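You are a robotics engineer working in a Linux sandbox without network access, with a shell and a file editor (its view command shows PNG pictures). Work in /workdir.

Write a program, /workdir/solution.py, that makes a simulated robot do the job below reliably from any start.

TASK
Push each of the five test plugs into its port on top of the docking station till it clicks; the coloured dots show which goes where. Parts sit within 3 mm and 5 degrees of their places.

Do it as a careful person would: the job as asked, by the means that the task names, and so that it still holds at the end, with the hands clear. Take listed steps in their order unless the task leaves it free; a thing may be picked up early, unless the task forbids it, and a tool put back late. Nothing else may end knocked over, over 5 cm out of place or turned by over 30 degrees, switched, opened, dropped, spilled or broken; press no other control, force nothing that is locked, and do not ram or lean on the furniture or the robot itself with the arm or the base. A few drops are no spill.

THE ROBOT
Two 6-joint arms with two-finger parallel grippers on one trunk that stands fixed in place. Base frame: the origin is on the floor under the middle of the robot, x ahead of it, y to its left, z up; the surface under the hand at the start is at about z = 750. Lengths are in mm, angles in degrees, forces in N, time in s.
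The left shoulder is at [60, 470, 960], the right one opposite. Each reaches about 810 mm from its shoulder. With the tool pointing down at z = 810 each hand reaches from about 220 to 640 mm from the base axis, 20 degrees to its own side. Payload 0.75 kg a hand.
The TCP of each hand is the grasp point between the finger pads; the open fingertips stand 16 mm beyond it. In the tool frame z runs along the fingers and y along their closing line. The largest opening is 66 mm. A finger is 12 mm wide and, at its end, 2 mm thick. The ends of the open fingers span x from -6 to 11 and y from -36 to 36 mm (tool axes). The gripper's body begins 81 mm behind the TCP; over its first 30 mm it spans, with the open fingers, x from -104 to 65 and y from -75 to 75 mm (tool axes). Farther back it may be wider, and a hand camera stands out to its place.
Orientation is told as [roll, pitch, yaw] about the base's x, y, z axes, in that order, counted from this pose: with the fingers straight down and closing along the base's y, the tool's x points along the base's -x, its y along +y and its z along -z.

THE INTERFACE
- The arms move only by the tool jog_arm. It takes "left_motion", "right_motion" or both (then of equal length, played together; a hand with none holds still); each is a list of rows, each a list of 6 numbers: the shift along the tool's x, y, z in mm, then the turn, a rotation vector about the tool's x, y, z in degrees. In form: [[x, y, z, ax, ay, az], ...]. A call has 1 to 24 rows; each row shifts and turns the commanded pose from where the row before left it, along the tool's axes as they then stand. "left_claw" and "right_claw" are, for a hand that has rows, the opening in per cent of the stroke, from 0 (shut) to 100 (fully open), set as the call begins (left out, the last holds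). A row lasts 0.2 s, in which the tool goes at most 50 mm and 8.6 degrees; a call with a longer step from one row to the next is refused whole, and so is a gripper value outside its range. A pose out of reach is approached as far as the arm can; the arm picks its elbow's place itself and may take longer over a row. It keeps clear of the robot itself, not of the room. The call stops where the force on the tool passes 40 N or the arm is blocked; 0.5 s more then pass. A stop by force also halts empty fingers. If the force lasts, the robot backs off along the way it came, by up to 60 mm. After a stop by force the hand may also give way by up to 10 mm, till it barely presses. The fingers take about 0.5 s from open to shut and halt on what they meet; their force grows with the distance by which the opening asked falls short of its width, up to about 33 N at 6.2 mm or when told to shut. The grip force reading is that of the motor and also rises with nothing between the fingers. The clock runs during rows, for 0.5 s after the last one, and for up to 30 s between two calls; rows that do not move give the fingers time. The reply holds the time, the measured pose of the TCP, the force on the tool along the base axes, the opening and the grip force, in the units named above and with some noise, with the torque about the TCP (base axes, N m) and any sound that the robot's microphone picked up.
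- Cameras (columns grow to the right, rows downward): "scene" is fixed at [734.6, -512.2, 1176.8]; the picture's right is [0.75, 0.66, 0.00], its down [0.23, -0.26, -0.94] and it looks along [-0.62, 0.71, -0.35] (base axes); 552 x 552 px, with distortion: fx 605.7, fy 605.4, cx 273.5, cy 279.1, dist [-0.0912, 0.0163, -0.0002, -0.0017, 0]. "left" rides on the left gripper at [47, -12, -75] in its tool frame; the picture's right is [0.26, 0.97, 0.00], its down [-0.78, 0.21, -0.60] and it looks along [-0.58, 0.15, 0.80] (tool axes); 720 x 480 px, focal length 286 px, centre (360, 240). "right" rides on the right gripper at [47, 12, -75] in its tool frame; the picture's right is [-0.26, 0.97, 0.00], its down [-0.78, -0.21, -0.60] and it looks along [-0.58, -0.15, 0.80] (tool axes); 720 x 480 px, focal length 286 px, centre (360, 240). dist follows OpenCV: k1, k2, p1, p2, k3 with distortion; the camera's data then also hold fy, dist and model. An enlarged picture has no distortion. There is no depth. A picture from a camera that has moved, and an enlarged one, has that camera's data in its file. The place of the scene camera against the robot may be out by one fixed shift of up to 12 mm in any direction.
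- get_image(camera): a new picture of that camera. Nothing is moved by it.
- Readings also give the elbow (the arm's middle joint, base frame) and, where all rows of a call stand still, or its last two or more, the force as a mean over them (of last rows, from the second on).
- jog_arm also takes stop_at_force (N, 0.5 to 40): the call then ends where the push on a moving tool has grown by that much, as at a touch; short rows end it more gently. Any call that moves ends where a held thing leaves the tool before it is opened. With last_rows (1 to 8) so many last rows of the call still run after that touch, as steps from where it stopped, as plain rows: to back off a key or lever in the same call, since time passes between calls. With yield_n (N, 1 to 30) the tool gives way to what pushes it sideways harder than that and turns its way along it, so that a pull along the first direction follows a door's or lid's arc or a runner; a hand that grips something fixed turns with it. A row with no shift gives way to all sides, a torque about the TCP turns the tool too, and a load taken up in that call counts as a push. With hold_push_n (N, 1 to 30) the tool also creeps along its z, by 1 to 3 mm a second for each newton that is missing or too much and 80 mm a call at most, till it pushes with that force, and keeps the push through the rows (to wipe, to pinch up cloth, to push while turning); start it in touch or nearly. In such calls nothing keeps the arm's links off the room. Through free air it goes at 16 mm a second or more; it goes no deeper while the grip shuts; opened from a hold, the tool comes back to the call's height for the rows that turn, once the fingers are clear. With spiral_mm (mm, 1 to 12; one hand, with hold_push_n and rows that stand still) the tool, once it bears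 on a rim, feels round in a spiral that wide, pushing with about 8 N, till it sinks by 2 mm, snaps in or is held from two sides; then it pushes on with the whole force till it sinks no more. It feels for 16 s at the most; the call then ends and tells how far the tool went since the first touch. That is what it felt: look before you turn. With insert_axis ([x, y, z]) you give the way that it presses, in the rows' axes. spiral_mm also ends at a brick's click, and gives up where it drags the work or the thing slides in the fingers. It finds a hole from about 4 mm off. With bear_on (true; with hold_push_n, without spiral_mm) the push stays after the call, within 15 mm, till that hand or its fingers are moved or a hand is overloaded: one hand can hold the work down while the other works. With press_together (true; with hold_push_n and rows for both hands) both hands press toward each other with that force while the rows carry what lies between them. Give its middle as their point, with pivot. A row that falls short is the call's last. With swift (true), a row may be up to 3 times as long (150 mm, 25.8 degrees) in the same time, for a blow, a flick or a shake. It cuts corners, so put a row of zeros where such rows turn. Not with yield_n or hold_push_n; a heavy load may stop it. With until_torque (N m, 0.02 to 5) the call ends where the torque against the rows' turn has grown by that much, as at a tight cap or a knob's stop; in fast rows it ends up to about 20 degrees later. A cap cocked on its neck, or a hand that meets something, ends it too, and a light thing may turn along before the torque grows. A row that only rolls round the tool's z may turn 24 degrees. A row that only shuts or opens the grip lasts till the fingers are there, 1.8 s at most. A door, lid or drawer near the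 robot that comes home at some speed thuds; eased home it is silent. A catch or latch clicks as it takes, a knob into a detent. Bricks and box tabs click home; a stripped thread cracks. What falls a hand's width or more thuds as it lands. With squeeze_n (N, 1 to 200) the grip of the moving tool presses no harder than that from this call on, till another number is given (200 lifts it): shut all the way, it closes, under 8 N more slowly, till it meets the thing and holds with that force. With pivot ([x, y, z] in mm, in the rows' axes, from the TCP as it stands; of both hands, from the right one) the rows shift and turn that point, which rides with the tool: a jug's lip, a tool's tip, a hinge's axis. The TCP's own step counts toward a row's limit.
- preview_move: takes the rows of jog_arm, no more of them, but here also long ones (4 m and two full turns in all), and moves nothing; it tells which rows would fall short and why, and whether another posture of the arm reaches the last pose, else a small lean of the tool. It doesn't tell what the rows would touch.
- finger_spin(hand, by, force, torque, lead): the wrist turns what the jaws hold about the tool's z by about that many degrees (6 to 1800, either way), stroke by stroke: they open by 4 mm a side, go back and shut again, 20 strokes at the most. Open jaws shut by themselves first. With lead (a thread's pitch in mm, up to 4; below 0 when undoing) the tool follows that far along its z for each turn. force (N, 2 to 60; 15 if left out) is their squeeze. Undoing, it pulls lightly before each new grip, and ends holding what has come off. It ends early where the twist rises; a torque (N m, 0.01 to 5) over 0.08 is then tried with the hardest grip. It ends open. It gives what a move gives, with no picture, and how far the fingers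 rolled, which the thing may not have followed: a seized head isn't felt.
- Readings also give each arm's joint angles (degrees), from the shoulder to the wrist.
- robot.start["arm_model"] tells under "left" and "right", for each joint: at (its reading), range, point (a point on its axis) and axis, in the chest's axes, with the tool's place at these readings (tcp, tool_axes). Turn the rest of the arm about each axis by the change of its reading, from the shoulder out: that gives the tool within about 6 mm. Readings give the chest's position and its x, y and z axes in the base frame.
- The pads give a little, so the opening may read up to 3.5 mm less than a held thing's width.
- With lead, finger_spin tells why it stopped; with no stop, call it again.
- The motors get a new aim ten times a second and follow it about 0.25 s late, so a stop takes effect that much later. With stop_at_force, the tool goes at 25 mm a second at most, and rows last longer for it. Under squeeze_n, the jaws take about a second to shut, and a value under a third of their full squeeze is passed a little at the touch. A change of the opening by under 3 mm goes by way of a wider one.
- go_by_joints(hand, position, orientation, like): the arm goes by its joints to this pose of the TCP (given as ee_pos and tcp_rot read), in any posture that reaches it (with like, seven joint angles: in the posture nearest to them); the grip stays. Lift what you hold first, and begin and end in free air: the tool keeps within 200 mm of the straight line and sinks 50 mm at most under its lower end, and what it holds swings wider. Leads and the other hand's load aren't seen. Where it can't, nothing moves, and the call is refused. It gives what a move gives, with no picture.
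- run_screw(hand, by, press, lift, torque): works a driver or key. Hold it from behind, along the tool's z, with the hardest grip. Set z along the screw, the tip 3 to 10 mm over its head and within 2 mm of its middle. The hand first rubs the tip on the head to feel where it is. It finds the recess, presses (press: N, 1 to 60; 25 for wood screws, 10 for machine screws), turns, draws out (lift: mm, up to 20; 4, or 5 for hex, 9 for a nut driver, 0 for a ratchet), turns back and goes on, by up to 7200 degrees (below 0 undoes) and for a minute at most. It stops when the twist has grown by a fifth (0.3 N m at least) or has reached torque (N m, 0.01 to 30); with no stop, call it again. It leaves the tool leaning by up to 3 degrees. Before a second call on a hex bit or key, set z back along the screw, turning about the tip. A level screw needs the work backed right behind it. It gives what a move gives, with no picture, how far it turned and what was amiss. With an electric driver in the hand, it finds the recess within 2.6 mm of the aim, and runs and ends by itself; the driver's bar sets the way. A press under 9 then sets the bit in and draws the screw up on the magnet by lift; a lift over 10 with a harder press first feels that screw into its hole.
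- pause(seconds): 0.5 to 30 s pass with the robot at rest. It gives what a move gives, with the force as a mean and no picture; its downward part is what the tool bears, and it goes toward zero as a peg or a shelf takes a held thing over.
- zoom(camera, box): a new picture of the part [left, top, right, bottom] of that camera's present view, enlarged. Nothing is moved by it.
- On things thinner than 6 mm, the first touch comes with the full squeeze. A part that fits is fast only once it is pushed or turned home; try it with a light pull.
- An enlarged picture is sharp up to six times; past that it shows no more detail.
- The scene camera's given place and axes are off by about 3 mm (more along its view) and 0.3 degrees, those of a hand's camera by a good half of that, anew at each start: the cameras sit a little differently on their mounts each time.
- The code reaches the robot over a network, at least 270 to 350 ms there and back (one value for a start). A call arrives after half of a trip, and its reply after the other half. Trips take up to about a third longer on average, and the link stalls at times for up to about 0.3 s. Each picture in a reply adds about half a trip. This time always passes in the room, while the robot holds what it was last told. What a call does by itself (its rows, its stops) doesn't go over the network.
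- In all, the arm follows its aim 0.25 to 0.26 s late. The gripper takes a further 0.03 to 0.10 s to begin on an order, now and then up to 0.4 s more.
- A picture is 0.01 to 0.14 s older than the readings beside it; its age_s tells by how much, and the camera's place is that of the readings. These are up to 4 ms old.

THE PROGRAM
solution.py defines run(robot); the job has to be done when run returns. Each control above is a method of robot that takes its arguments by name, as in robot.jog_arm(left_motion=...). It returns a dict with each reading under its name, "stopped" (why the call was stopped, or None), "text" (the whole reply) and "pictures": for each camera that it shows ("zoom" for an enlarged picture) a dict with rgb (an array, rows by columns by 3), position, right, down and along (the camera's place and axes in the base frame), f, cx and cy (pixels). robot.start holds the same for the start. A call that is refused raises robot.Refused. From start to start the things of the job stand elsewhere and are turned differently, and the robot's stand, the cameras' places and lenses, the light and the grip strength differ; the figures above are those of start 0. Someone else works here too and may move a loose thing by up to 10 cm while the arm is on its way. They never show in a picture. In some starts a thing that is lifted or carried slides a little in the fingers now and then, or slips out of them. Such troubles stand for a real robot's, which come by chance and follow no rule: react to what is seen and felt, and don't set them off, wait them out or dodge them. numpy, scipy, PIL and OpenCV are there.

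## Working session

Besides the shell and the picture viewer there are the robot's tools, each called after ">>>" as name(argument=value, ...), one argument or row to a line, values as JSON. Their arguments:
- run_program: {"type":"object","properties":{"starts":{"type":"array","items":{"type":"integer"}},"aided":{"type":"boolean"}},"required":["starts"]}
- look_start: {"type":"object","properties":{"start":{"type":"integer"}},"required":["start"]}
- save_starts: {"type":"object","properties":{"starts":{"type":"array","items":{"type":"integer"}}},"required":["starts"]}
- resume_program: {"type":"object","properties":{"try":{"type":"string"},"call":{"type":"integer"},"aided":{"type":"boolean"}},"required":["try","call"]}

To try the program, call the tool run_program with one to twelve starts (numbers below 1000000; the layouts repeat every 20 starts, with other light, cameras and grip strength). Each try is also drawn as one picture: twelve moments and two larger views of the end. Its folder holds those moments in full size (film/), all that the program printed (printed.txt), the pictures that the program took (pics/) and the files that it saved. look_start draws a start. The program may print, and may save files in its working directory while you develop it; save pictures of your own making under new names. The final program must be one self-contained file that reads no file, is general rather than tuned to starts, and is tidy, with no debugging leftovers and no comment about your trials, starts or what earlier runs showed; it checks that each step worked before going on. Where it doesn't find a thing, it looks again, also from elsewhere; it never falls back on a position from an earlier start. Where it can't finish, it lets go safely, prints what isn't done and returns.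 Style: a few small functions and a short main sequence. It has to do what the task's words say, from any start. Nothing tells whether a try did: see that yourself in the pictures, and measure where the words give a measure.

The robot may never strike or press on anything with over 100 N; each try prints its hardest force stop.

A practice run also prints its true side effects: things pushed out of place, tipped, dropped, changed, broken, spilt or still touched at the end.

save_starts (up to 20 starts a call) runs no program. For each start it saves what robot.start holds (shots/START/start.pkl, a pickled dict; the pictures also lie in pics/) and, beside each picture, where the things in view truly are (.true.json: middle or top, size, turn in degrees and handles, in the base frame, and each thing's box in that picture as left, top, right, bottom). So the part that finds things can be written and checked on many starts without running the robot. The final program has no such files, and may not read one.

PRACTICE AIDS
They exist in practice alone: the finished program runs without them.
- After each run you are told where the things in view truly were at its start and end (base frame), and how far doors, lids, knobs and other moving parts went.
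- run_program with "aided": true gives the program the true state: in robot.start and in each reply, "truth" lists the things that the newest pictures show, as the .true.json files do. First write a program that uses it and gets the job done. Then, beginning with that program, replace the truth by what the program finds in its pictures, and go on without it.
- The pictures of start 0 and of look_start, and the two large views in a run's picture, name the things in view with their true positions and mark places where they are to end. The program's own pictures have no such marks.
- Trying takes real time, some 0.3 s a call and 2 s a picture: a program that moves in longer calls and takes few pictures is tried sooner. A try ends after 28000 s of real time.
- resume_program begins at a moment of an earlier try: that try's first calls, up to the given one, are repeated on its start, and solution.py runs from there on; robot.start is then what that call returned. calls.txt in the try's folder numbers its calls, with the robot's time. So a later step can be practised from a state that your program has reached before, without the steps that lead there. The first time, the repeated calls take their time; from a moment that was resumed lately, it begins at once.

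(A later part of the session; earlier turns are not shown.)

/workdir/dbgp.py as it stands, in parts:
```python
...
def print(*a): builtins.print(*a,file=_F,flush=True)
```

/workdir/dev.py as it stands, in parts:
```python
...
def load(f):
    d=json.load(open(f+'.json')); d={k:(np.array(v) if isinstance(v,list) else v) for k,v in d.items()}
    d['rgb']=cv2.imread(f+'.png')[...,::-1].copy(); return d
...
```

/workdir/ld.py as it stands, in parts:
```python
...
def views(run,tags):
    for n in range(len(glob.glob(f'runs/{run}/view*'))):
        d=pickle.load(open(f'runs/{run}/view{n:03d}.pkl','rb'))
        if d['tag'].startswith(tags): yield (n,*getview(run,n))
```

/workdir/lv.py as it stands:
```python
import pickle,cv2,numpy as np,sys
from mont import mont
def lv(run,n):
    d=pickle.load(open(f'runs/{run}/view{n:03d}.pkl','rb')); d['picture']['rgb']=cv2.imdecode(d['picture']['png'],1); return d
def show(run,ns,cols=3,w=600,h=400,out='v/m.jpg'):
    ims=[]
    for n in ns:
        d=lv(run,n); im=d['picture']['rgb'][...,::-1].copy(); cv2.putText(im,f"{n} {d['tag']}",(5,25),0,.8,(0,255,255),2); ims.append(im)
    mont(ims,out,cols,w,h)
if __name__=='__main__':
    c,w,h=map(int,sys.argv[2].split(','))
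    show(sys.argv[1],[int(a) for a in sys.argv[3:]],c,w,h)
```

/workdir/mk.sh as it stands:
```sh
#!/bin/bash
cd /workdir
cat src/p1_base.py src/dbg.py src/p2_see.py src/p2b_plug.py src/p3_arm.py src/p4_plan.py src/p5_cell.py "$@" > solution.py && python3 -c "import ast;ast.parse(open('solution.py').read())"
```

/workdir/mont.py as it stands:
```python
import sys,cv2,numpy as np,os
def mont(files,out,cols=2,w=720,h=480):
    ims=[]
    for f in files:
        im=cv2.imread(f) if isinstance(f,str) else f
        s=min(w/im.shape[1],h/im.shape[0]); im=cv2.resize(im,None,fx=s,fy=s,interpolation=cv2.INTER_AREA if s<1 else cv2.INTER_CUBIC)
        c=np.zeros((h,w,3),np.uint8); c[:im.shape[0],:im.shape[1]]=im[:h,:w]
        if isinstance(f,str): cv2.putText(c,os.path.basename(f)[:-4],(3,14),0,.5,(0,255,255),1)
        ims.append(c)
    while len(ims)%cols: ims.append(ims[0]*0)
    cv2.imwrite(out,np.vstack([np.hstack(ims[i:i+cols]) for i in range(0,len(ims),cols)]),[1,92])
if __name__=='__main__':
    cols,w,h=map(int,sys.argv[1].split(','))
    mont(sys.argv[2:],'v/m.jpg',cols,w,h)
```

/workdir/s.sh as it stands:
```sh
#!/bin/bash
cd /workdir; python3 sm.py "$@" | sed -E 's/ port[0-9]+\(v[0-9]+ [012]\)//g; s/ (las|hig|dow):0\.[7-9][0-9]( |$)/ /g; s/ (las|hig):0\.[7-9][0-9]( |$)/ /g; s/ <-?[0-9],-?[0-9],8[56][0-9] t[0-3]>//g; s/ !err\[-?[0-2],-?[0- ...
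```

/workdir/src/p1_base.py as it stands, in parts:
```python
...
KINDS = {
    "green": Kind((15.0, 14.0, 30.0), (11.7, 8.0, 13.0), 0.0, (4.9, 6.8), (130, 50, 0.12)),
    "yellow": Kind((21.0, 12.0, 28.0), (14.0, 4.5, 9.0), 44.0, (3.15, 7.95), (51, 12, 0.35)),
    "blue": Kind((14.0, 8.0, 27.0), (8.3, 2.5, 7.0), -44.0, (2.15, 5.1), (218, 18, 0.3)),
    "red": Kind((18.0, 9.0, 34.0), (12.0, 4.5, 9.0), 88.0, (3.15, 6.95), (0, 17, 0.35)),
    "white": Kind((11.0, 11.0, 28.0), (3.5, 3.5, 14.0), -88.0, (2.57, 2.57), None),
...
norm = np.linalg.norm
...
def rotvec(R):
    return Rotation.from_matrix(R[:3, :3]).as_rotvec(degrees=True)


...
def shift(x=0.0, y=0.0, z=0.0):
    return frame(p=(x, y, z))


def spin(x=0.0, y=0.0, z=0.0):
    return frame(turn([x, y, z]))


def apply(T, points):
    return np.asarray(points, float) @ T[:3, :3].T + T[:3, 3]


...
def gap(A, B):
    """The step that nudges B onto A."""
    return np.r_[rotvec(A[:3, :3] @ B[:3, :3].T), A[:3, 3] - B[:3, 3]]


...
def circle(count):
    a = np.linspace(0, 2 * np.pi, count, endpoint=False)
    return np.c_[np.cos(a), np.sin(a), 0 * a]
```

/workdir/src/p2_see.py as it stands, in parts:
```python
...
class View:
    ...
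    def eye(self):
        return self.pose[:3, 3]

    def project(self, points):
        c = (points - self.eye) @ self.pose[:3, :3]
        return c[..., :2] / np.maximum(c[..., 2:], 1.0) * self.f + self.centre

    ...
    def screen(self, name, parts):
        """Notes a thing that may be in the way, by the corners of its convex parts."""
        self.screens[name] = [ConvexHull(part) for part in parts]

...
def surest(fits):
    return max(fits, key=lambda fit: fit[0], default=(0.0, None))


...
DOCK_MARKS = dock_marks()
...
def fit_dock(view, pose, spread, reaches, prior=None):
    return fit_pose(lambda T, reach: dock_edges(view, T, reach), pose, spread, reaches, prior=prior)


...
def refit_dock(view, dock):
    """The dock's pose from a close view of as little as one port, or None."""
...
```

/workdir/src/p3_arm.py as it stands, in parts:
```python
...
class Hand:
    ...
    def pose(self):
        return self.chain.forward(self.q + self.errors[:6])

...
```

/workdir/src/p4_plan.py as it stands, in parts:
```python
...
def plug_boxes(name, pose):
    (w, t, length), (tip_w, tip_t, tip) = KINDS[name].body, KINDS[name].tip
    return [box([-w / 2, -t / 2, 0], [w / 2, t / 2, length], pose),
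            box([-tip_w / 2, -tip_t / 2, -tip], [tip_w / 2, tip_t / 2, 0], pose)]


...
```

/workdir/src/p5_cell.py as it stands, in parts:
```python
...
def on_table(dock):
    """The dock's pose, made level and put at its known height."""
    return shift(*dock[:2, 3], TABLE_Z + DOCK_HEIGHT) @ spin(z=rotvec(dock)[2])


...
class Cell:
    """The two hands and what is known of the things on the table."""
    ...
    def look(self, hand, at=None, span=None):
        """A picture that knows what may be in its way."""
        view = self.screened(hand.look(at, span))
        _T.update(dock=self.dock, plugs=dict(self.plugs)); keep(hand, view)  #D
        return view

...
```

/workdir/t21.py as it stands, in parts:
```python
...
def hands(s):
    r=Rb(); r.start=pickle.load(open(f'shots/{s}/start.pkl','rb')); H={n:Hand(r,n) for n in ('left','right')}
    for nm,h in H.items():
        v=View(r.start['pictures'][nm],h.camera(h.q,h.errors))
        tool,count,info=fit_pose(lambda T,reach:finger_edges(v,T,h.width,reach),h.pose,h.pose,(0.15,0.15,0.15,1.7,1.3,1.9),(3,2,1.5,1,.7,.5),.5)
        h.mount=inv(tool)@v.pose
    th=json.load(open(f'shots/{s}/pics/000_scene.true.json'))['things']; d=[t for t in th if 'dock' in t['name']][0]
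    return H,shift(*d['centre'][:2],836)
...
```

```bash
cd /workdir; grep -n "get_image" runs/034_start88856/calls.txt | tr '\n' ';'; echo; grep -c zoom runs/034_start88856/calls.txt; grep -v jog_arm runs/034_start88856/calls.txt | awk '{printf "%s(%s)%s ", $1,$2,substr($4,1,1)}'
```

```text
8:8 17.0 s get_image;10:10 20.3 s get_image;13:13 27.1 s get_image;16:16 34.4 s get_image;21:21 48.9 s get_image;24:24 55.4 s get_image;27:27 62.8 s get_image;29:29 67.6 s get_image;40:40 97.8 s get_image;46:46 118.9 s get_image;48:48 121.6 s get_image;322:322 768.4 s get_image;
116
1(0.3)z 3(5.6)z 4(6.2)z 6(11.7)z 8(17.0)g 10(20.3)g 13(27.1)g 16(34.4)g 21(48.9)g 24(55.4)g 27(62.8)g 29(67.6)g 30(68.6)z 31(70.8)z 32(73.8)z 33(76.0)z 34(78.8)z 35(81.6)z 36(84.8)z 37(87.7)z 38(90.5)z 40(97.8)g 41(100.1)z 46(118.9)g 48(121.6)g 54(158.8)z 59(166.6)z 64(175.1)z 68(185.2)z 81(216.5)z 84(222.6)z 89(230.7)z 93(237.9)z 97(248.4)z 98(250.1)z 101(256.5)z 102(258.1)z 109(270.1)z 110(271.7)z 112(279.7)z 113(281.3)z 124(322.1)z 127(328.9)z 132(337.1)z 138(355.8)z 152(393.5)z 156(400.4)z 163(413.1)z 168(425.4)z 173(438.5)z 174(439.8)z 185(458.4)z 186(460.0)z 197(479.5)z 198(481.1)z 209(498.5)z 210(500.0)z 212(513.5)z 213(514.9)z 216(522.4)z 217(523.9)z 229(558.9)z 232(563.7)z 237(572.0)z 242(584.1)z 247(597.4)z 248(598.9)z 256(622.6)z 268(648.7)z 272(654.3)z 277(662.6)z 282(675.2)z 285(682.9)z 286(684.2)z 293(704.4)z 305(730.2)z 308(735.1)z 313(743.1)z 317(753.5)z 322(768.4)g 328(784.8)z 331(793.8)z 332(795.3)z 343(813.6)z 344(815.1)z 355(833.7)z 356(835.0)z 358(841.4)z 359(842.6)z 368(865.2)z 371(870.7)z 376(879.4)z 380(886.9)z 385(899.1)z 386(900.7)z 397(919.2)z 398(920.6)z 401(927.5)z 402(929.0)z 413(947.1)z 414(948.5)z 416(960.7)z 417(962.0)z 430(1007.0)z 434(1013.9)z 449(1042.4)z 454(1057.6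)z 465(1083.0)z 469(1090.8)z 476(1103.1)z 481(1115.5)z 485(1125.3)z 486(1126.8)z 497(1144.7)z 498(1146.2)z 500(1153.6)z 501(1155.1)z 513(1190.1)z 514(1191.1)z 515(1192.6)z 516(1196.6)z 517(1198.1)z 518(1202.5)z 519(1204.1)z 520(1205.8)z 521(1207.3)z 522(1211.9)z 523(1213.5)z 
```

View /workdir/runs/034_start88856/film.png

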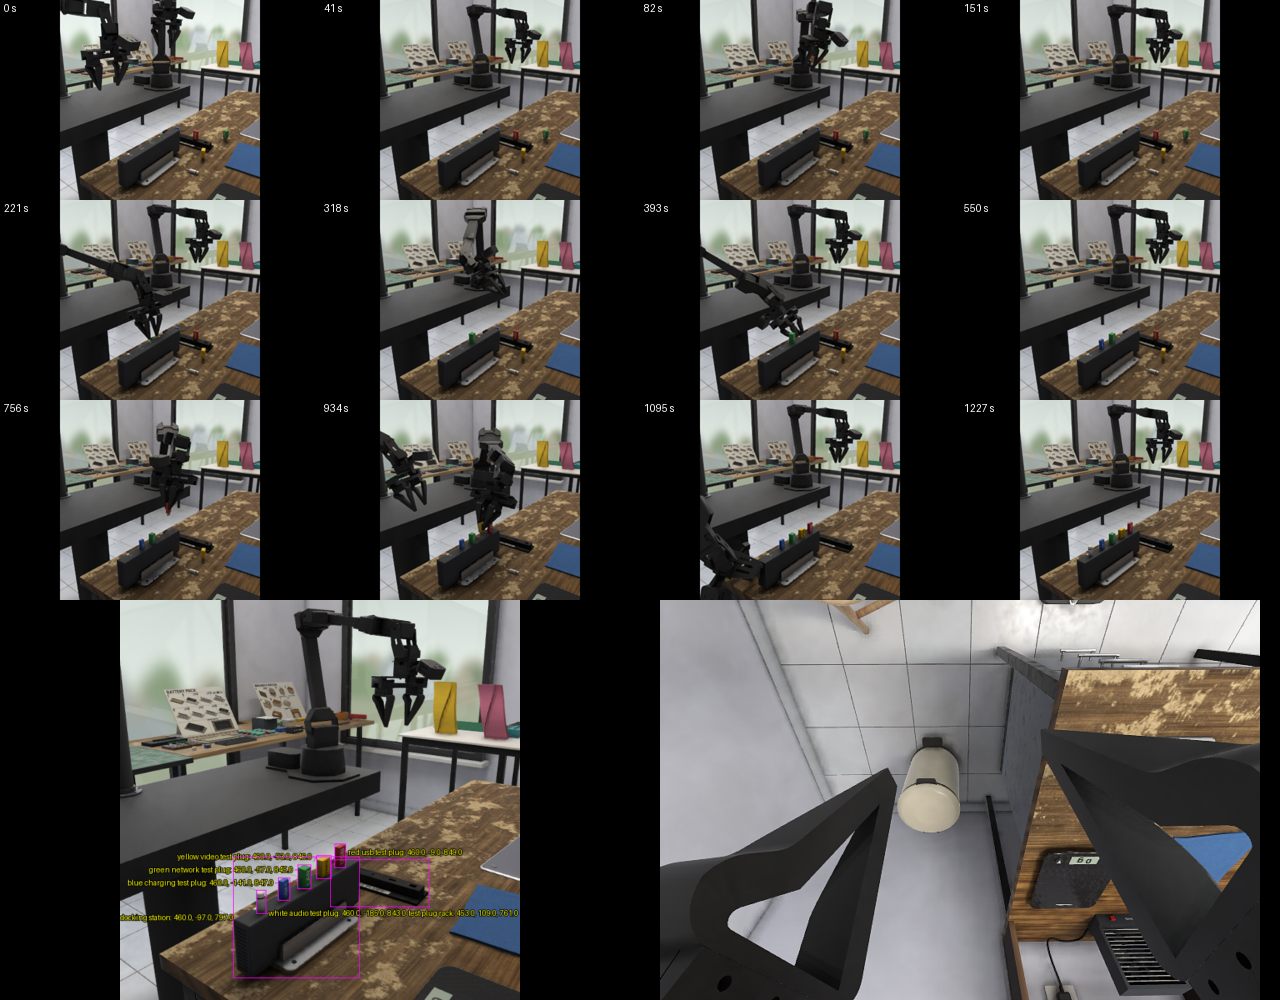

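```bash
cd /workdir; P=runs/034_start88856/pics; ls $P | grep png | sed -n 55,85p | tr '\n' ' '; python3 mont.py 4,400,267 $P/229_zoom.png $P/237_zoom.png $P/242_zoom.png $P/247_zoom.png $P/248_zoom.png $P/256_zoom.png $P/268_zoom.png $P/282_zoom.png $P/285_zoom.png $P/286_zoom.png $P/293_zoom.png $P/313_zoom.png $P/317_zoom.png $P/322_*.png $P/328_zoom.png $P/331_zoom.png
```

```text
221_zoom.png 222_zoom.png 234_zoom.png 235_zoom.png 247_zoom.png 248_zoom.png 250_zoom.png 251_zoom.png 255_zoom.png 256_zoom.png 269_zoom.png 272_zoom.png 277_zoom.png 283_zoom.png 288_zoom.png 289_zoom.png 298_zoom.png 311_zoom.png 315_zoom.png 320_zoom.png 325_zoom.png 329_zoom.png 330_zoom.png 337_zoom.png 350_zoom.png 353_zoom.png 358_zoom.png 362_zoom.png 368_right.png 374_zoom.png 377_zoom.png [ WARN:0@0.015] global loadsave.cpp:275 findDecoder imread_('runs/034_start88856/pics/229_zoom.png'): can't open/read file: check file path/integrity
Traceback (most recent call last):
  File "/workdir/mont.py", line 14, in <module>
    mont(sys.argv[2:],'v/m.jpg',cols,w,h)
    ~~~~^^^^^^^^^^^^^^^^^^^^^^^^^^^^^^^^^
  File "/workdir/mont.py", line 6, in mont
    s=min(w/im.shape[1],h/im.shape[0]); im=cv2.resize(im,None,fx=s,fy=s,interpolation=cv2.INTER_AREA if s<1 else cv2.INTER_CUBIC)
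            ^^^^^^^^
AttributeError: 'NoneType' object has no attribute 'shape'
```

View /workdir/v/m.jpg

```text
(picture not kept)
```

```bash
cd /workdir; P=runs/034_start88856/pics; python3 mont.py 4,400,267 $(for n in 269 277 283 288 289 298 311 325 329 330 337 358 362; do echo $P/${n}_zoom.png; done) $P/368_right.png $P/374_zoom.png $P/377_zoom.png
```

```text
(no output)
```

View /workdir/v/m.jpg

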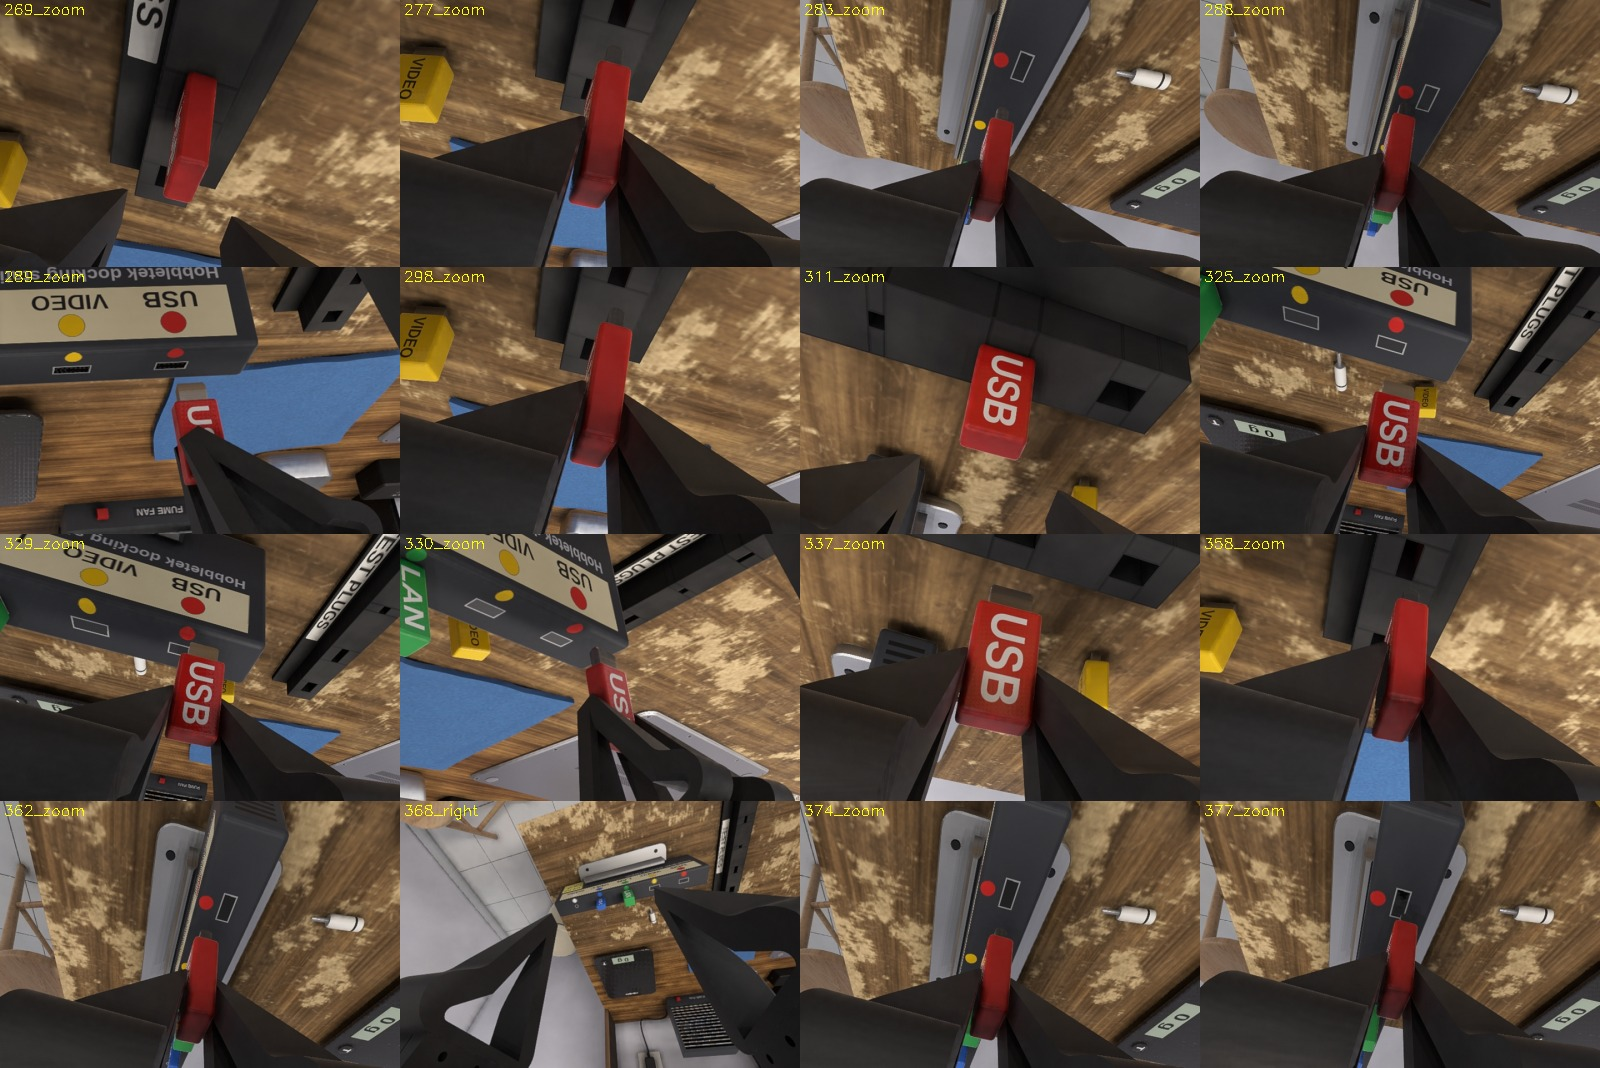

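```bash
cd /workdir; ./mk.sh src/p6_job.py
```

```text
(no output)
```

>>> run_program(
  starts=[88856],
  aided=true,
)

```text
start 88856: the program ran to its end; ended at 937 s after 402 calls; force stops 0; side effects: none; picture: runs/035_start88856/film.png
truly, at the start (base frame, mm): red usb test plug middle [490.0, 112.0, 784.0], turned 2.0 degrees; yellow video test plug middle [557.0, 41.0, 768.0], turned -72.0 degrees; green network test plug middle [564.0, 210.0, 771.0], turned 161.0 degrees; blue charging test plug middle [410.0, 109.0, 783.0], turned 2.0 degrees; white audio test plug middle [565.0, -43.0, 755.0], turned 97.0 degrees; docking station middle [460.0, -95.0, 797.0], turned -90.0 degrees; test plug rack middle [450.0, 110.0, 761.0], turned 2.0 degrees; kitchen scale tare button middle [684.0, -190.0, 769.0], slid to -0.0 (shut 0.0, open 2.0)
truly, at the end (base frame, mm): red usb test plug middle [460.0, -7.0, 849.0], turned -91.0 degrees; yellow video test plug middle [460.0, -51.0, 846.0], turned -90.0 degrees; green network test plug middle [460.0, -95.0, 845.0], turned 91.0 degrees; blue charging test plug middle [460.0, -139.0, 847.0], turned 90.0 degrees; white audio test plug middle [460.0, -183.0, 843.0], turned 68.0 degrees; docking station middle [460.0, -95.0, 797.0], turned -90.0 degrees; test plug rack middle [450.0, 110.0, 761.0], turned 2.0 degrees
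truly, parts that move: kitchen scale tare button slides from 0 (shut) to 2 (open) mm: -0 at the start, -0 to -0 on the way, -0 at the end; cables drawer slides from 0 (shut) to 380 (open) mm: 0 at the start, 0 to 0 on the way, 0 at the end; fume fan rotor turns from 0 (shut) to 360 (open) degrees: -0 at the start, -0 to -0 on the way, -0 at the end; fume fan switch slides from 0 (shut) to 12 (open) mm: 0 at the start, 0 to 0 on the way, 0 at the end
All five plugs clicked home.
```

>>> save_starts(
  starts=[88856],
)

```text
shots/88856: start.pkl, pics/000_scene.true.json, pics/000_right.true.json, pics/000_left.true.json
```

```bash
cd /workdir; cp good_032.py solution.py; cat runs/034_start88856/pics/283_zoom.json; cat ld.py | head -50; ./s.sh 035_start88856; grep -n "calibrated\|fingers\| port \|== " runs/035_start88856/dbg.txt | cut -c1-220 | sed -n 1,110p
```

```text
{"position": [434.4, 68.1, 950.3], "right": [0.9565, 0.2613, -0.1299], "down": [0.223, -0.3675, 0.9028], "along": [0.1883, -0.8925, -0.4099], "f": 475.9, "cx": 335.0, "cy": 400.0, "age_s": 0.037}import pickle,json,time,glob
exec(''.join(open(f'src/{p}.py').read() for p in ('p1_base','p2_see','p2b_plug','p3_arm','p4_plan','p5_cell','p6_job')))
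from lv import lv
from mont import mont
np.set_printoptions(precision=2, suppress=True, linewidth=200)
def trace(*a): pass
def tag(*a): pass
def tell(*a): pass
def getview(run,n):
    d=lv(run,n); v=View(d['picture'],d['pose'])
    if "screens" in d:
        for k,parts in d['screens'].items(): v.screen(k,finger_tips(d['tool'],d['width']) if k==d['hand'] else parts)
    else: v.screen('f',finger_tips(d['tool'],d['width']))
    return d,v
def draw(view,name,pose,e=None,crop=True,im=None):
    im=(255*(view.rgb[...,::-1]/255)**.7).astype(np.uint8).copy() if im is None else im
    for core,g,c in ((body_core(name),ROUNDING,(255,0,255)),(tip_core(name),0,(255,255,0))):
        uv=view.project(outline(view,apply(pose,core),g)[0])
        if e is None: cv2.polylines(im,[np.round(uv*16).astype(np.int32)],True,c,1,cv2.LINE_AA,4)
    if e is not None:
        for p,ok in zip(view.project(e.points+e.normals*np.where(abs(e.miss)<99,e.miss,0)[:,None]),abs(e.miss*e.scale)):
            cv2.circle(im,tuple(np.round(p*16).astype(int)),14,(0,255,0) if ok<1.5 else (0,0,255) if ok<99 else (255,0,255),-1,cv2.LINE_AA,4)
    if crop:
        uv=view.project(apply(pose,np.vstack([body_core(name),tip_core(name)]))); c=(uv.min(0)+uv.max(0))/2; r=np.ptp(uv,axis=0).max()*.7+8
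        x0,y0=np.clip(c-r,0,[700,460]).astype(int); x1,y1=np.maximum(c+r,[x0+10,y0+10]).astype(int); im=im[y0:y1,x0:x1]
    return im
def views(run,tags):
    for n in range(len(glob.glob(f'runs/{run}/view*'))):
        d=pickle.load(open(f'runs/{run}/view{n:03d}.pkl','rb'))
        if d['tag'].startswith(tags): yield (n,*getview(run,n))
##### 035_start88856 All five plugs clicked home.
fing83 fing80 far white(v14 0.35) far white(v15 0.41) far white(v16 0.31) far white(v17 0.36) far white(v18 0.17) cost 4.59 6 
116.3 GREEN l c6 lean20 z763 str547: near(v23 1.17) d0°4mm 
187.7 GREEN r c0 lean20 z836 str511: near(v27 1.23) d1°1mm bet:0.77(v28 4°1mm) hel:0.61(v29 1°1mm) IN 
270.9 BLUE l c12 lean58 z757 str533: near(v37 1.00) d2°3mm hel:0.46(v39 1°1mm) 
341.9 BLUE r c5 lean55 z836 str434: near(v41 1.53) d0°4mm off[-1,2,2] FELT -T [1,1,-6] pre:0.84 <-1,0,847 t3> 
476.1 RED l c0 lean30 z836 str553: near(v53 1.12) d1°2mm off[-3,-2,-3] IN 
599.7 YELLOW l c4 lean38 z836 str566: near(v65 1.27) d0°4mm bet:0.70(v66 5°1mm) IN 
702.2 WHITE r c33 lean110 z756 str367: near(v77 1.15) d1°3mm hel:0.38(v79 0°2mm) 
793.2 WHITE r c7 lean50 z836 str376: near(v81 1.15) d1°3mm IN 
901.9 INSPECT ok ok ok ok ok END 937.0
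4:   5.2 fingers left 83 [-0.05  0.01  0.09  1.49  0.91 -2.29]
8:  11.4 fingers right 80 [-0.01  0.02  0.07  2.48 -1.1   0.23]
14:  20.2 == dock
17:  20.2 calibrated [array([0., 0., 0., 0., 0., 0., 0., 0., 0.]), array([-0.  ,  0.04, -0.22,  0.47, -1.  ,  0.  ,  0.  , -0.  ,  0.  ])] [461.81 -95.23 836.02] [ 0.   0.  -0.8] cost 0.1 1
22:  26.8 == dock
25:  26.8 calibrated [array([0., 0., 0., 0., 0., 0., 0., 0., 0.]), array([ 0.02,  0.16, -0.45,  0.1 , -1.1 , -0.12, -0.08,  0.04, -0.02])] [464.38 -95.5  835.9 ] [ 0.    0.   -0.69] cost 0.75 2
30:  34.5 == dock
33:  34.5 calibrated [array([0., 0., 0., 0., 0., 0., 0., 0., 0.]), array([ 0.02,  0.03, -0.21,  0.06, -1.28, -0.31, -0.09, -0.11,  0.  ])] [464.57 -95.96 835.96] [ 0.    0.   -0.52] cost 1.37 3
41:  49.1 == dock
44:  49.1 calibrated [array([-1.02, -0.18,  0.06,  2.13, -0.16, -2.98, -0.  ,  0.01, -0.  ]), array([ 0.35, -0.01, -0.16,  0.09, -1.29, -0.45, -0.09, -0.1 ,  0.01])] [462.18 -93.73 835.98] [ 0.    0.   -0.05] cost 2.31 4
49:  55.8 == dock
52:  55.8 calibrated [array([-0.88, -0.45,  0.6 ,  1.97, -0.38, -2.5 , -0.06, -0.13, -0.03]), array([ 0.4 , -0.05, -0.09,  0.13, -1.31, -0.71, -0.11, -0.08,  0.01])] [461.61 -93.44 835.97] [0.   0.   0.26] cost 3.64 5
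57:  63.3 == dock
60:  63.3 calibrated [array([-0.79, -0.66,  0.99,  1.71, -0.61, -2.08, -0.08, -0.23, -0.03]), array([ 0.45, -0.09, -0.04,  0.16, -1.32, -0.92, -0.12, -0.07,  0.01])] [461.09 -93.15 835.99] [0.   0.   0.51] cost 4.59 6
63:  68.0 == scan
66:  68.0 == far green
71:  68.0 == far yellow
76:  68.0 == far blue
82:  68.0 == far red
88:  68.0 == far white
91:  68.0 == far white
94:  68.0 == far white
97:  68.0 == far white
100:  68.0 == far white
105:  92.9 == scan
108:  92.9 == far white
118: 113.6 == scan
122: 116.3 == scan
133: 151.3 == near green
143: 156.7 == between green
154: 165.0 == held green
165: 175.7 == down green
191: 206.7 == near green
201: 211.9 == between green
212: 220.1 == held green
223: 227.7 == over green
225: 227.7    port 233 [234, 38, 234, 234, 21, 234, 234] [-0.21 -0.08 -0.12  0.2  -0.25 -0.09]
240: 238.2 == high green
242: 238.2    port 216 [217, 28, 217, 217, 29, 217, 217] [-0.2  -0.13 -0.02  0.12 -0.06  0.09]
244: 238.2    port 227 [228, 74, 228, 228, 72, 228, 228] [-0.11 -0.25  0.09  1.15  0.88 -1.2 ]
254: 245.5 == last green
256: 245.5    port 204 [205, 24, 205, 205, 26, 205, 205] [-0.2  -0.17 -0.02 -0.05  0.11 -0.3 ]
258: 245.5    port 235 [237, 31, 237, 237, 72, 237, 237] [-0.12 -0.32  0.11  1.12  0.67 -1.23]
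265: 254.5 == pressed green
267: 254.5    port 172 [173, 22, 173, 173, 21, 173, 173] [-0.2  -0.27 -0.03  0.41 -0.1  -0.2 ]
269: 254.5    port 221 [222, 28, 222, 223, 25, 223, 222] [-0.13 -0.33  0.12  0.7   0.75 -1.18]
291: 295.0 == near blue
304: 300.7 == between blue
315: 308.6 == held blue
328: 329.5 == down blue
355: 367.7 == near blue
368: 373.7 == between blue
382: 386.2 == held blue
394: 398.7 == over blue
396: 398.7    port 95 [98, 43, 98, 46, 36, 44, 98] [ 0.4  -0.22  0.09  0.07  1.97  1.13]
416: 411.6 == high blue
418: 411.6    port 82 [85, 36, 85, 47, 36, 40, 85] [ 0.27 -0.18 -0.18  0.05 -1.01  1.61]
420: 411.6    port 124 [127, 127, 127, 126, 127, 127, 127] [-0.4  -0.41 -0.19  2.05 -0.11 -1.01]
450: 431.6 == last blue
452: 431.6    port 72 [75, 12, 75, 75, 22, 74, 26] [ 0.27 -0.34  0.09 -0.03  0.02  1.57]
454: 431.6    port 113 [116, 116, 116, 116, 116, 116, 116] [-0.4  -0.42 -0.31  1.72 -0.01 -1.08]
479: 449.0 == last blue
481: 449.0    port 77 [80, 13, 80, 80, 22, 53, 81] [ 0.22 -0.35 -0.02 -0.46 -0.41  1.72]
483: 449.0    port 118 [121, 121, 121, 121, 121, 121, 121] [-0.37 -0.42 -0.35  1.92  0.25 -1.01]
490: 458.7 == pressed blue
492: 458.7    port 59 [64, 13, 64, 58, 16, 26, 22] [ 0.46 -0.37  0.1  -0.11  1.17  1.62]
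494: 458.7    port 97 [101, 101, 101, 101, 101, 101, 101] [-0.39 -0.6  -0.43  1.8  -0.98 -0.99]
517: 493.7 == near red
528: 498.4 == between red
545: 509.0 == held red
557: 520.6 == over red
559: 520.6    port 86 [87, 18, 87, 87, 17, 87, 87] [-0.05 -0.02  0.11  0.8  -2.57  0.18]
581: 533.9 == high red
583: 533.9    port 69 [70, 12, 70, 70, 12, 70, 70] [-0.11 -0.02 -0.03 -0.05 -0.09  0.18]
585: 533.9    port 95 [96, 23, 20, 96, 96, 96, 29] [-0.11 -0.05  0.14  0.18 -0.53 -1.29]
615: 552.8 == last red
617: 552.8    port 70 [71, 9, 71, 71, 21, 71, 71] [-0.17 -0.04  0.    0.01 -0.1  -0.02]
619: 552.8    port 98 [99, 25, 22, 99, 99, 99, 32] [-0.15 -0.11  0.1   0.1  -0.45 -1.36]
649: 571.8 == last red
651: 571.8    port 33 [34, 0, 34, 34, 0, 34, 34] [-0.05 -0.02  0.04  0.28  0.27  0.14]
653: 571.8    port 93 [94, 26, 29, 94, 94, 94, 94] [-0.12 -0.19 -0.02  0.44 -0.81 -1.26]
660: 581.4 == pressed red
662: 581.4    port 18 [19, 20, 19, 19, 19, 19, 19] [-0.06 -0.04  0.03 -0.21 -0.22 -0.01]
664: 581.4    port 74 [75, 14, 26, 75, 75, 75, 75] [-0.12 -0.25 -0.04  0.71 -0.74 -1.49]
684: 607.2 == near yellow
697: 613.6 == between yellow
708: 622.0 == held yellow
719: 628.8 == over yellow
721: 628.8    port 81 [82, 16, 82, 82, 18, 82, 82] [-0.07  0.03  0.02 -0.32 -0.33  0.08]
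741: 637.9 == high yellow
743: 637.9    port 46 [47, 16, 47, 47, 21, 47, 47] [-0.1  -0.04  0.09  0.16  0.04 -0.02]
745: 637.9    port 110 [112, 29, 112, 112, 112, 112, 112] [ 0.16 -0.34  0.01  1.    1.   -2.16]
775: 659.2 == last yellow
777: 659.2    port 45 [46, 18, 17, 46, 20, 46, 17] [-0.07 -0.03 -0.02 -0.19  0.08  0.12]
779: 659.2    port 113 [115, 28, 115, 115, 115, 115, 115] [ 0.16 -0.32  0.06  1.1   1.04 -2.15]
809: 678.9 == last yellow
811: 678.9    port 27 [28, 25, 28, 28, 0, 28, 28] [-0.04 -0.   -0.07  0.68 -0.24  0.29]
813: 678.9    port 102 [105, 104, 105, 105, 105, 105, 105] [ 0.11 -0.41  0.2   1.    1.05 -1.96]
820: 685.4 == pressed yellow
822: 685.4    port 30 [31, 30, 19, 23, 19, 31, 29] [-0.31 -0.05  0.07  0.06 -0.17  0.36]
824: 685.4    port 89 [91, 92, 91, 91, 91, 91, 91] [ 0.09 -0.47  0.19  0.82  1.23 -1.86]
847: 727.9 == near white
857: 734.6 == between white
888: 766.6 == held white
900: 782.1 == down white
923: 806.8 == near white
933: 813.6 == between white
947: 826.0 == held white
959: 838.7 == over white
961: 838.7    port 27 [28, 0, 0, 0, 0, 0, 0] [-0.05  0.05  0.35 -0.78  0.44  0.38]
```

```bash
cd /workdir; cat > t80.py <<'E'
exec(open('ld.py').read())
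def trace(*a): print('     ',*a)
_T={}
def keep(*a): pass
class Fake:
    Refused=Exception
    def __init__(s): s.start=pickle.load(open('shots/88856/start.pkl','rb')); s.next=None
    def zoom(s,camera,box): return {'pictures':{'zoom':s.next}}
    def get_image(s,camera): return {'pictures':{camera:s.next}}
R=Fake(); cell=Cell(R)
ds=[pickle.load(open(f,'rb')) for f in sorted(glob.glob('runs/035_start88856/view*.pkl'))]
for h in cell.hands:
    d=[d for d in ds if d['hand']==h.name][-1]; h.errors,h.mount=d['errors'],d['mount']
def pic(n,k='zoom'):
    j=json.load(open(f'runs/034_start88856/pics/{n:03d}_{k}.json')); j['rgb']=cv2.imread(f'runs/034_start88856/pics/{n:03d}_{k}.png')[...,::-1].copy(); return j
dock=[d['dock'] for d in ds if d['tag']=='over red'][0]; held=[d['held'] for d in ds if d['tag']=='over red'][0]
cell.dock=dock; print(dock[:3,3],rotvec(dock))
if __name__=='__main__':
  ims=[]
  for n,h in ((221,1),(222,0),(234,1),(235,0),(247,1),(248,0),(250,1),(251,0),(255,1),(256,0),(283,0),(288,0),(289,1),(325,1),(329,1),(330,0),(362,0),(374,0),(377,0)):
    hand=cell.hands[h]; hand.width=10; R.next=pic(n); v=cell.look(hand,dock[:3,3],100)
    print(n,hand.name,hand.pose[:3,3]); refit_dock(v,dock)
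    im=v.rgb[...,::-1].copy()
    for p in v.project(apply(dock,DOCK_MARKS[:,:3])): cv2.circle(im,tuple(np.round(p*16).astype(int)),14,(255,0,255),-1,cv2.LINE_AA,4)
    cv2.imwrite(f'v/o{n}.png',im)
E
python3 t80.py
```

```text
[461.29 -91.72 836.  ] [0.  0.  0.4]
221 right [ 462.53 -145.15  875.44]
         port 89 [94, 16, 94, 26, 12, 16, 78] [ 0.55 -0.35 -0.34  0.95  0.26  1.45]
222 left [289.92 -49.57 938.65]
         port 23 [25, 25, 25, 10, 25, 11, 25] [-0.   -0.21  0.29  3.32 -0.84 -1.53]
234 right [ 460.79 -141.32  878.28]
         port 62 [65, 22, 61, 30, 30, 31, 62] [ 0.21  0.16  1.05 -0.47 -0.35  1.35]
235 left [289.5  -49.57 936.87]
         port 23 [24, 24, 24, 9, 24, 24, 24] [-0.07 -0.23  0.19  2.34 -0.39 -1.18]
247 right [ 457.53 -145.59  875.03]
         port 97 [102, 21, 102, 43, 27, 36, 99] [ 0.53 -0.33 -0.15  0.52 -0.2   1.5 ]
248 left [289.58 -49.93 935.8 ]
         port 23 [25, 25, 23, 11, 25, 11, 23] [-0.   -0.18  0.68  2.66 -0.74 -1.48]
250 right [ 457.75 -147.02  867.7 ]
         port 44 [49, 13, 25, 31, 47, 47, 17] [ 0.48 -0.54  0.36 -2.47 -0.74  1.14]
251 left [289.47 -49.83 935.45]
         port 18 [22, 8, 0, 22, 22, 22, 22] [ 0.02 -0.27  0.44  3.03 -3.53 -2.91]
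255 right [ 459.17 -145.8   867.72]
         port 44 [48, 24, 22, 36, 47, 32, 20] [ 0.1  -0.44  0.36 -3.03 -1.81  1.18]
256 left [289.28 -50.13 935.85]
         port 16 [21, 0, 0, 21, 21, 21, 21] [-0.02 -0.32  0.55  3.23 -3.76 -3.2 ]
283 left [453.93  -6.69 911.85]
         port 72 [74, 30, 25, 17, 16, 45, 74] [-0.04 -0.04  0.24  1.12 -4.17  0.2 ]
288 left [450.51  -5.6  891.66]
         port 60 [61, 19, 18, 18, 29, 27, 63] [-0.39  0.15 -0.54  0.2  -4.21  0.89]
289 right [267.62 -71.76 936.44]
         port 29 [11, 0, 16, 32, 11, 32, 32] [-0.16 -0.01  0.23  3.07 -4.84 -1.79]
325 right [445.34   0.53 916.73]
         port 85 [99, 99, 99, 32, 23, 32, 99] [ 0.58 -0.68  3.03  5.   -0.83  0.54]
329 right [442.15   2.77 889.78]
         port 72 [92, 92, 92, 14, 20, 27, 92] [ 0.29 -1.45  2.51  3.92 -1.42  0.44]
330 left [296.2  -12.11 900.98]
         port 0 [0, 0, 0, 0, 0, 0, 0] [0. 0. 0. 0. 0. 0.]
362 left [449.71  -3.71 910.75]
         port 44 [46, 0, 0, 0, 0, 7, 46] [-0.04  0.02  0.18  1.37 -4.35  0.36]
374 left [458.    -9.61 909.77]
         port 44 [46, 0, 9, 0, 0, 46, 46] [-0.05  0.01  0.19  1.55 -4.46  0.33]
377 left [463.47 -10.23 887.63]
         port 53 [51, 56, 24, 16, 0, 21, 51] [ 0.27 -0.1   0.74  2.64 -4.56 -0.1 ]
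```

```bash
cd /workdir; ls runs/034_start88856/pics | grep png | sed -n 28,56p | tr '\n' ' '; cat > t81.py <<'E'
__name__='x'
exec(open('t80.py').read())
dock=[d['dock'] for d in ds if d['tag']=='over blue'][0]; cell.dock=dock; d0=dock
import sys
seq=[int(a) for a in sys.argv[1:]]
for n in seq:
    hand=cell.hands[int(n>0)]; n=abs(n); hand.width=10; R.next=pic(n); v=cell.look(hand,dock[:3,3],100)
    print(n,hand.name,hand.pose[:3,3]); f=refit_dock(v,cell.dock)
    if f is not None: cell.dock=on_table(f)
    print('   ->',gap(cell.dock,d0))
E
python3 t81.py 221 234 247 250 255 -283 -288 325 329 -362
```

```text
064_right.png 072_zoom.png 078_zoom.png 084_zoom.png 089_zoom.png 104_zoom.png 108_zoom.png 113_zoom.png 118_zoom.png 123_zoom.png 124_zoom.png 127_zoom.png 128_zoom.png 136_zoom.png 137_zoom.png 140_zoom.png 141_zoom.png 154_zoom.png 157_zoom.png 163_zoom.png 170_zoom.png 186_zoom.png 190_zoom.png 197_zoom.png 203_zoom.png 208_zoom.png 210_zoom.png 221_zoom.png 222_zoom.png [461.29 -91.72 836.  ] [0.  0.  0.4]
221 right [ 462.53 -145.15  875.44]
         port 89 [94, 15, 94, 94, 15, 8, 18] [ 0.54 -0.35 -0.27  0.47  1.97  1.45]
   -> [ 0.    0.   -0.27  0.47  1.97  0.  ]
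234 right [ 460.79 -141.32  878.28]
         port 64 [67, 25, 60, 29, 30, 65, 62] [ 0.15 -0.11  0.42 -0.71 -1.27  1.65]
   -> [ 0.    0.    0.15 -0.24  0.7   0.  ]
247 right [ 457.53 -145.59  875.03]
         port 97 [102, 24, 102, 45, 28, 20, 99] [ 0.53 -0.33 -0.22  0.27  0.83  1.5 ]
   -> [ 0.    0.   -0.07  0.03  1.53  0.  ]
250 right [ 457.75 -147.02  867.7 ]
         port 44 [37, 14, 25, 42, 49, 49, 24] [ 0.45 -0.52  0.48 -2.94 -0.55  1.12]
   -> [ 0.    0.    0.41 -2.91  0.98  0.  ]
255 right [ 459.17 -145.8   867.72]
         port 37 [44, 16, 22, 32, 34, 30, 28] [ 0.91 -0.27 -0.06 -0.65 -0.01  1.37]
   -> [ 0.    0.    0.35 -3.56  0.97  0.  ]
283 left [453.93  -6.69 911.85]
         port 72 [21, 74, 25, 15, 16, 18, 74] [-0.03 -0.04 -0.03  4.2  -3.4   0.2 ]
   -> [ 0.    0.    0.32  0.64 -2.44  0.  ]
288 left [450.51  -5.6  891.66]
         port 60 [62, 15, 58, 62, 32, 51, 62] [-0.4   0.14 -0.79 -0.9  -0.12  0.83]
   -> [ 0.    0.   -0.47 -0.27 -2.55  0.  ]
325 right [445.34   0.53 916.73]
         port 83 [99, 99, 99, 32, 21, 10, 62] [ 0.57 -0.68  3.56  4.77  3.45  0.55]
   -> [0.   0.   3.09 4.51 0.9  0.  ]
329 right [442.15   2.77 889.78]
         port 79 [95, 20, 95, 95, 95, 95, 95] [ 0.49 -1.49 -0.34 -0.91 -0.57  0.29]
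   -> [0.   0.   2.76 3.59 0.33 0.  ]
362 left [449.71  -3.71 910.75]
         port 42 [46, 0, 46, 0, 0, 0, 46] [-0.03 -0.08 -2.02 -1.97 -2.88  0.36]
   -> [ 0.    0.    0.73  1.62 -2.55  0.  ]
```

```bash
cd /workdir; cat > t82.py <<'E'
exec(open('ld.py').read())
import sys
rng=np.random.default_rng(int(sys.argv[1]))
def refit(view,dock,steps,spread_xy=4):
    spread = 0.4, 0.4, 1.2, spread_xy, spread_xy, max((view.eye[2] - dock[2, 3]) / 60, 1.2)
    fits = [fit_dock(view, shift(*s) @ dock, spread, (2.5, 1.5, 1, 0.5, 0.4), dock) for s in steps]
    return surest((count - np.square(gap(pose, dock) / spread).sum(), pose) for pose, count, _ in fits)
old=[(0,0,0),*4.5*circle(6)]
new=[(0,0,0),*3.5*circle(6),*7*circle(12),*10.5*circle(18)]
runs=[r.split('/')[1] for r in sorted(glob.glob('runs/0*')) if r[5:8] in('018','019','020','021','031','035')][int(sys.argv[1])::2]
res=[];t0=time.time()
for run in runs:
    for n,d,v in views(run,'over'):
        name=d['tag'].split()[1]
        if d['held'] is None or v.f<300: continue
        v.screen(name,map(corners,plug_boxes(name,d['tool']@d['held'])))
        s0,ref=refit(v,d['dock'],old)
        port=lambda T: apply(T,[0,KINDS[name].port_y,0])[:2]
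        row=[s0]
        for r in (0,5,8):
            a=rng.uniform(0,7); D=shift(r*np.cos(a),r*np.sin(a))@d['dock']@shift(y=KINDS[name].port_y)@spin(z=rng.normal()*1.2*(r>0))@shift(y=-KINDS[name].port_y)
            for st in (old,new):
                s,p=refit(v,D,st); row.append(0 if s<23 else 1 if norm(port(p)-port(ref))<1.5 else 2)
        res.append(row)
        if row[1]!=1 or row[2]!=1 or 2 in row[4::2]: print(run,n,name,row,flush=True)
res=np.array(res); print(len(res),time.time()-t0)
for i,l in enumerate(['0 old','0 new','5 old','5 new','8 old','8 new']): print(l,'none/right/wrong',np.bincount(res[:,i+1].astype(int),minlength=3))
E
OMP_NUM_THREADS=1 OPENBLAS_NUM_THREADS=1 timeout 560 python3 t82.py 0 > o1.txt 2>&1 & OMP_NUM_THREADS=1 OPENBLAS_NUM_THREADS=1 timeout 560 python3 t82.py 1 > o2.txt 2>&1; wait; cat o1.txt o2.txt
```

```text
018_start22 61 white [np.float64(-0.21678306510997075), 0, 0, 0, 0, 0, 0]
018_start25 50 white [np.float64(19.85706614661744), 0, 0, 0, 0, 0, 0]
018_start28 100 white [np.float64(19.797305673431993), 0, 0, 0, 0, 0, 0]
019_start20 63 white [np.float64(0.0), 0, 0, 0, 0, 0, 0]
```

```bash
cd /workdir; cmp solution.py good_032.py && echo "solution.py is the clean version"; pgrep -af t82; cat o1.txt; echo ---; cat o2.txt
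```

```text
solution.py is the clean version
018_start22 61 white [np.float64(-0.21678306510997075), 0, 0, 0, 0, 0, 0]
018_start25 50 white [np.float64(19.85706614661744), 0, 0, 0, 0, 0, 0]
---
018_start28 100 white [np.float64(19.797305673431993), 0, 0, 0, 0, 0, 0]
019_start20 63 white [np.float64(0.0), 0, 0, 0, 0, 0, 0]
```

```bash
cd /workdir; python3 - <<'E'
s=open('t82.py').read()
s=s.replace("in('018','019','020','021','031','035')","in('020','021','031','035')")
s=s.replace("for r in (0,5,8):","for r in (0,7):")
s=s.replace("if row[1]!=1 or row[2]!=1 or 2 in row[4::2]: print(run,n,name,row,flush=True)","print(run,n,name,int(row[0]),row[1:],round(time.time()-t0),flush=True)")
s=s.replace("['0 old','0 new','5 old','5 new','8 old','8 new']","['0 old','0 new','7 old','7 new']")
open('t82.py','w').write(s)
E
export OMP_NUM_THREADS=1 OPENBLAS_NUM_THREADS=1; timeout 540 python3 t82.py 0 > o1.txt 2>&1 & timeout 540 python3 t82.py 1 > o2.txt 2>&1; wait; tail -n 6 o1.txt o2.txt; cat o1.txt o2.txt | grep -o "\[[0-9, ]*\]" | sort | uniq -c
```

```text
==> o1.txt <==
031_start1310 35 blue 47 [1, 1, 1, 1] 474
031_start1310 49 red 59 [1, 1, 1, 1] 485
031_start1310 63 white 0 [0, 0, 0, 0] 488
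031_start1310 74 green 48 [1, 1, 1, 1] 500
031_start2036 29 green 224 [1, 1, 1, 1] 513
031_start2036 47 blue 101 [1, 1, 1, 1] 527

==> o2.txt <==
031_start56 89 white 19 [0, 0, 0, 0] 535
51 534.6347908973694
0 old none/right/wrong [ 3 48  0]
0 new none/right/wrong [ 3 48  0]
7 old none/right/wrong [ 6 44  1]
7 new none/right/wrong [ 4 47  0]
      2 [ 3 48  0]
      1 [ 4 47  0]
      1 [ 6 44  1]
      6 [0, 0, 0, 0]
      1 [1, 1, 0, 0]
      2 [1, 1, 0, 1]
     87 [1, 1, 1, 1]
      3 [1, 1, 2, 1]
```

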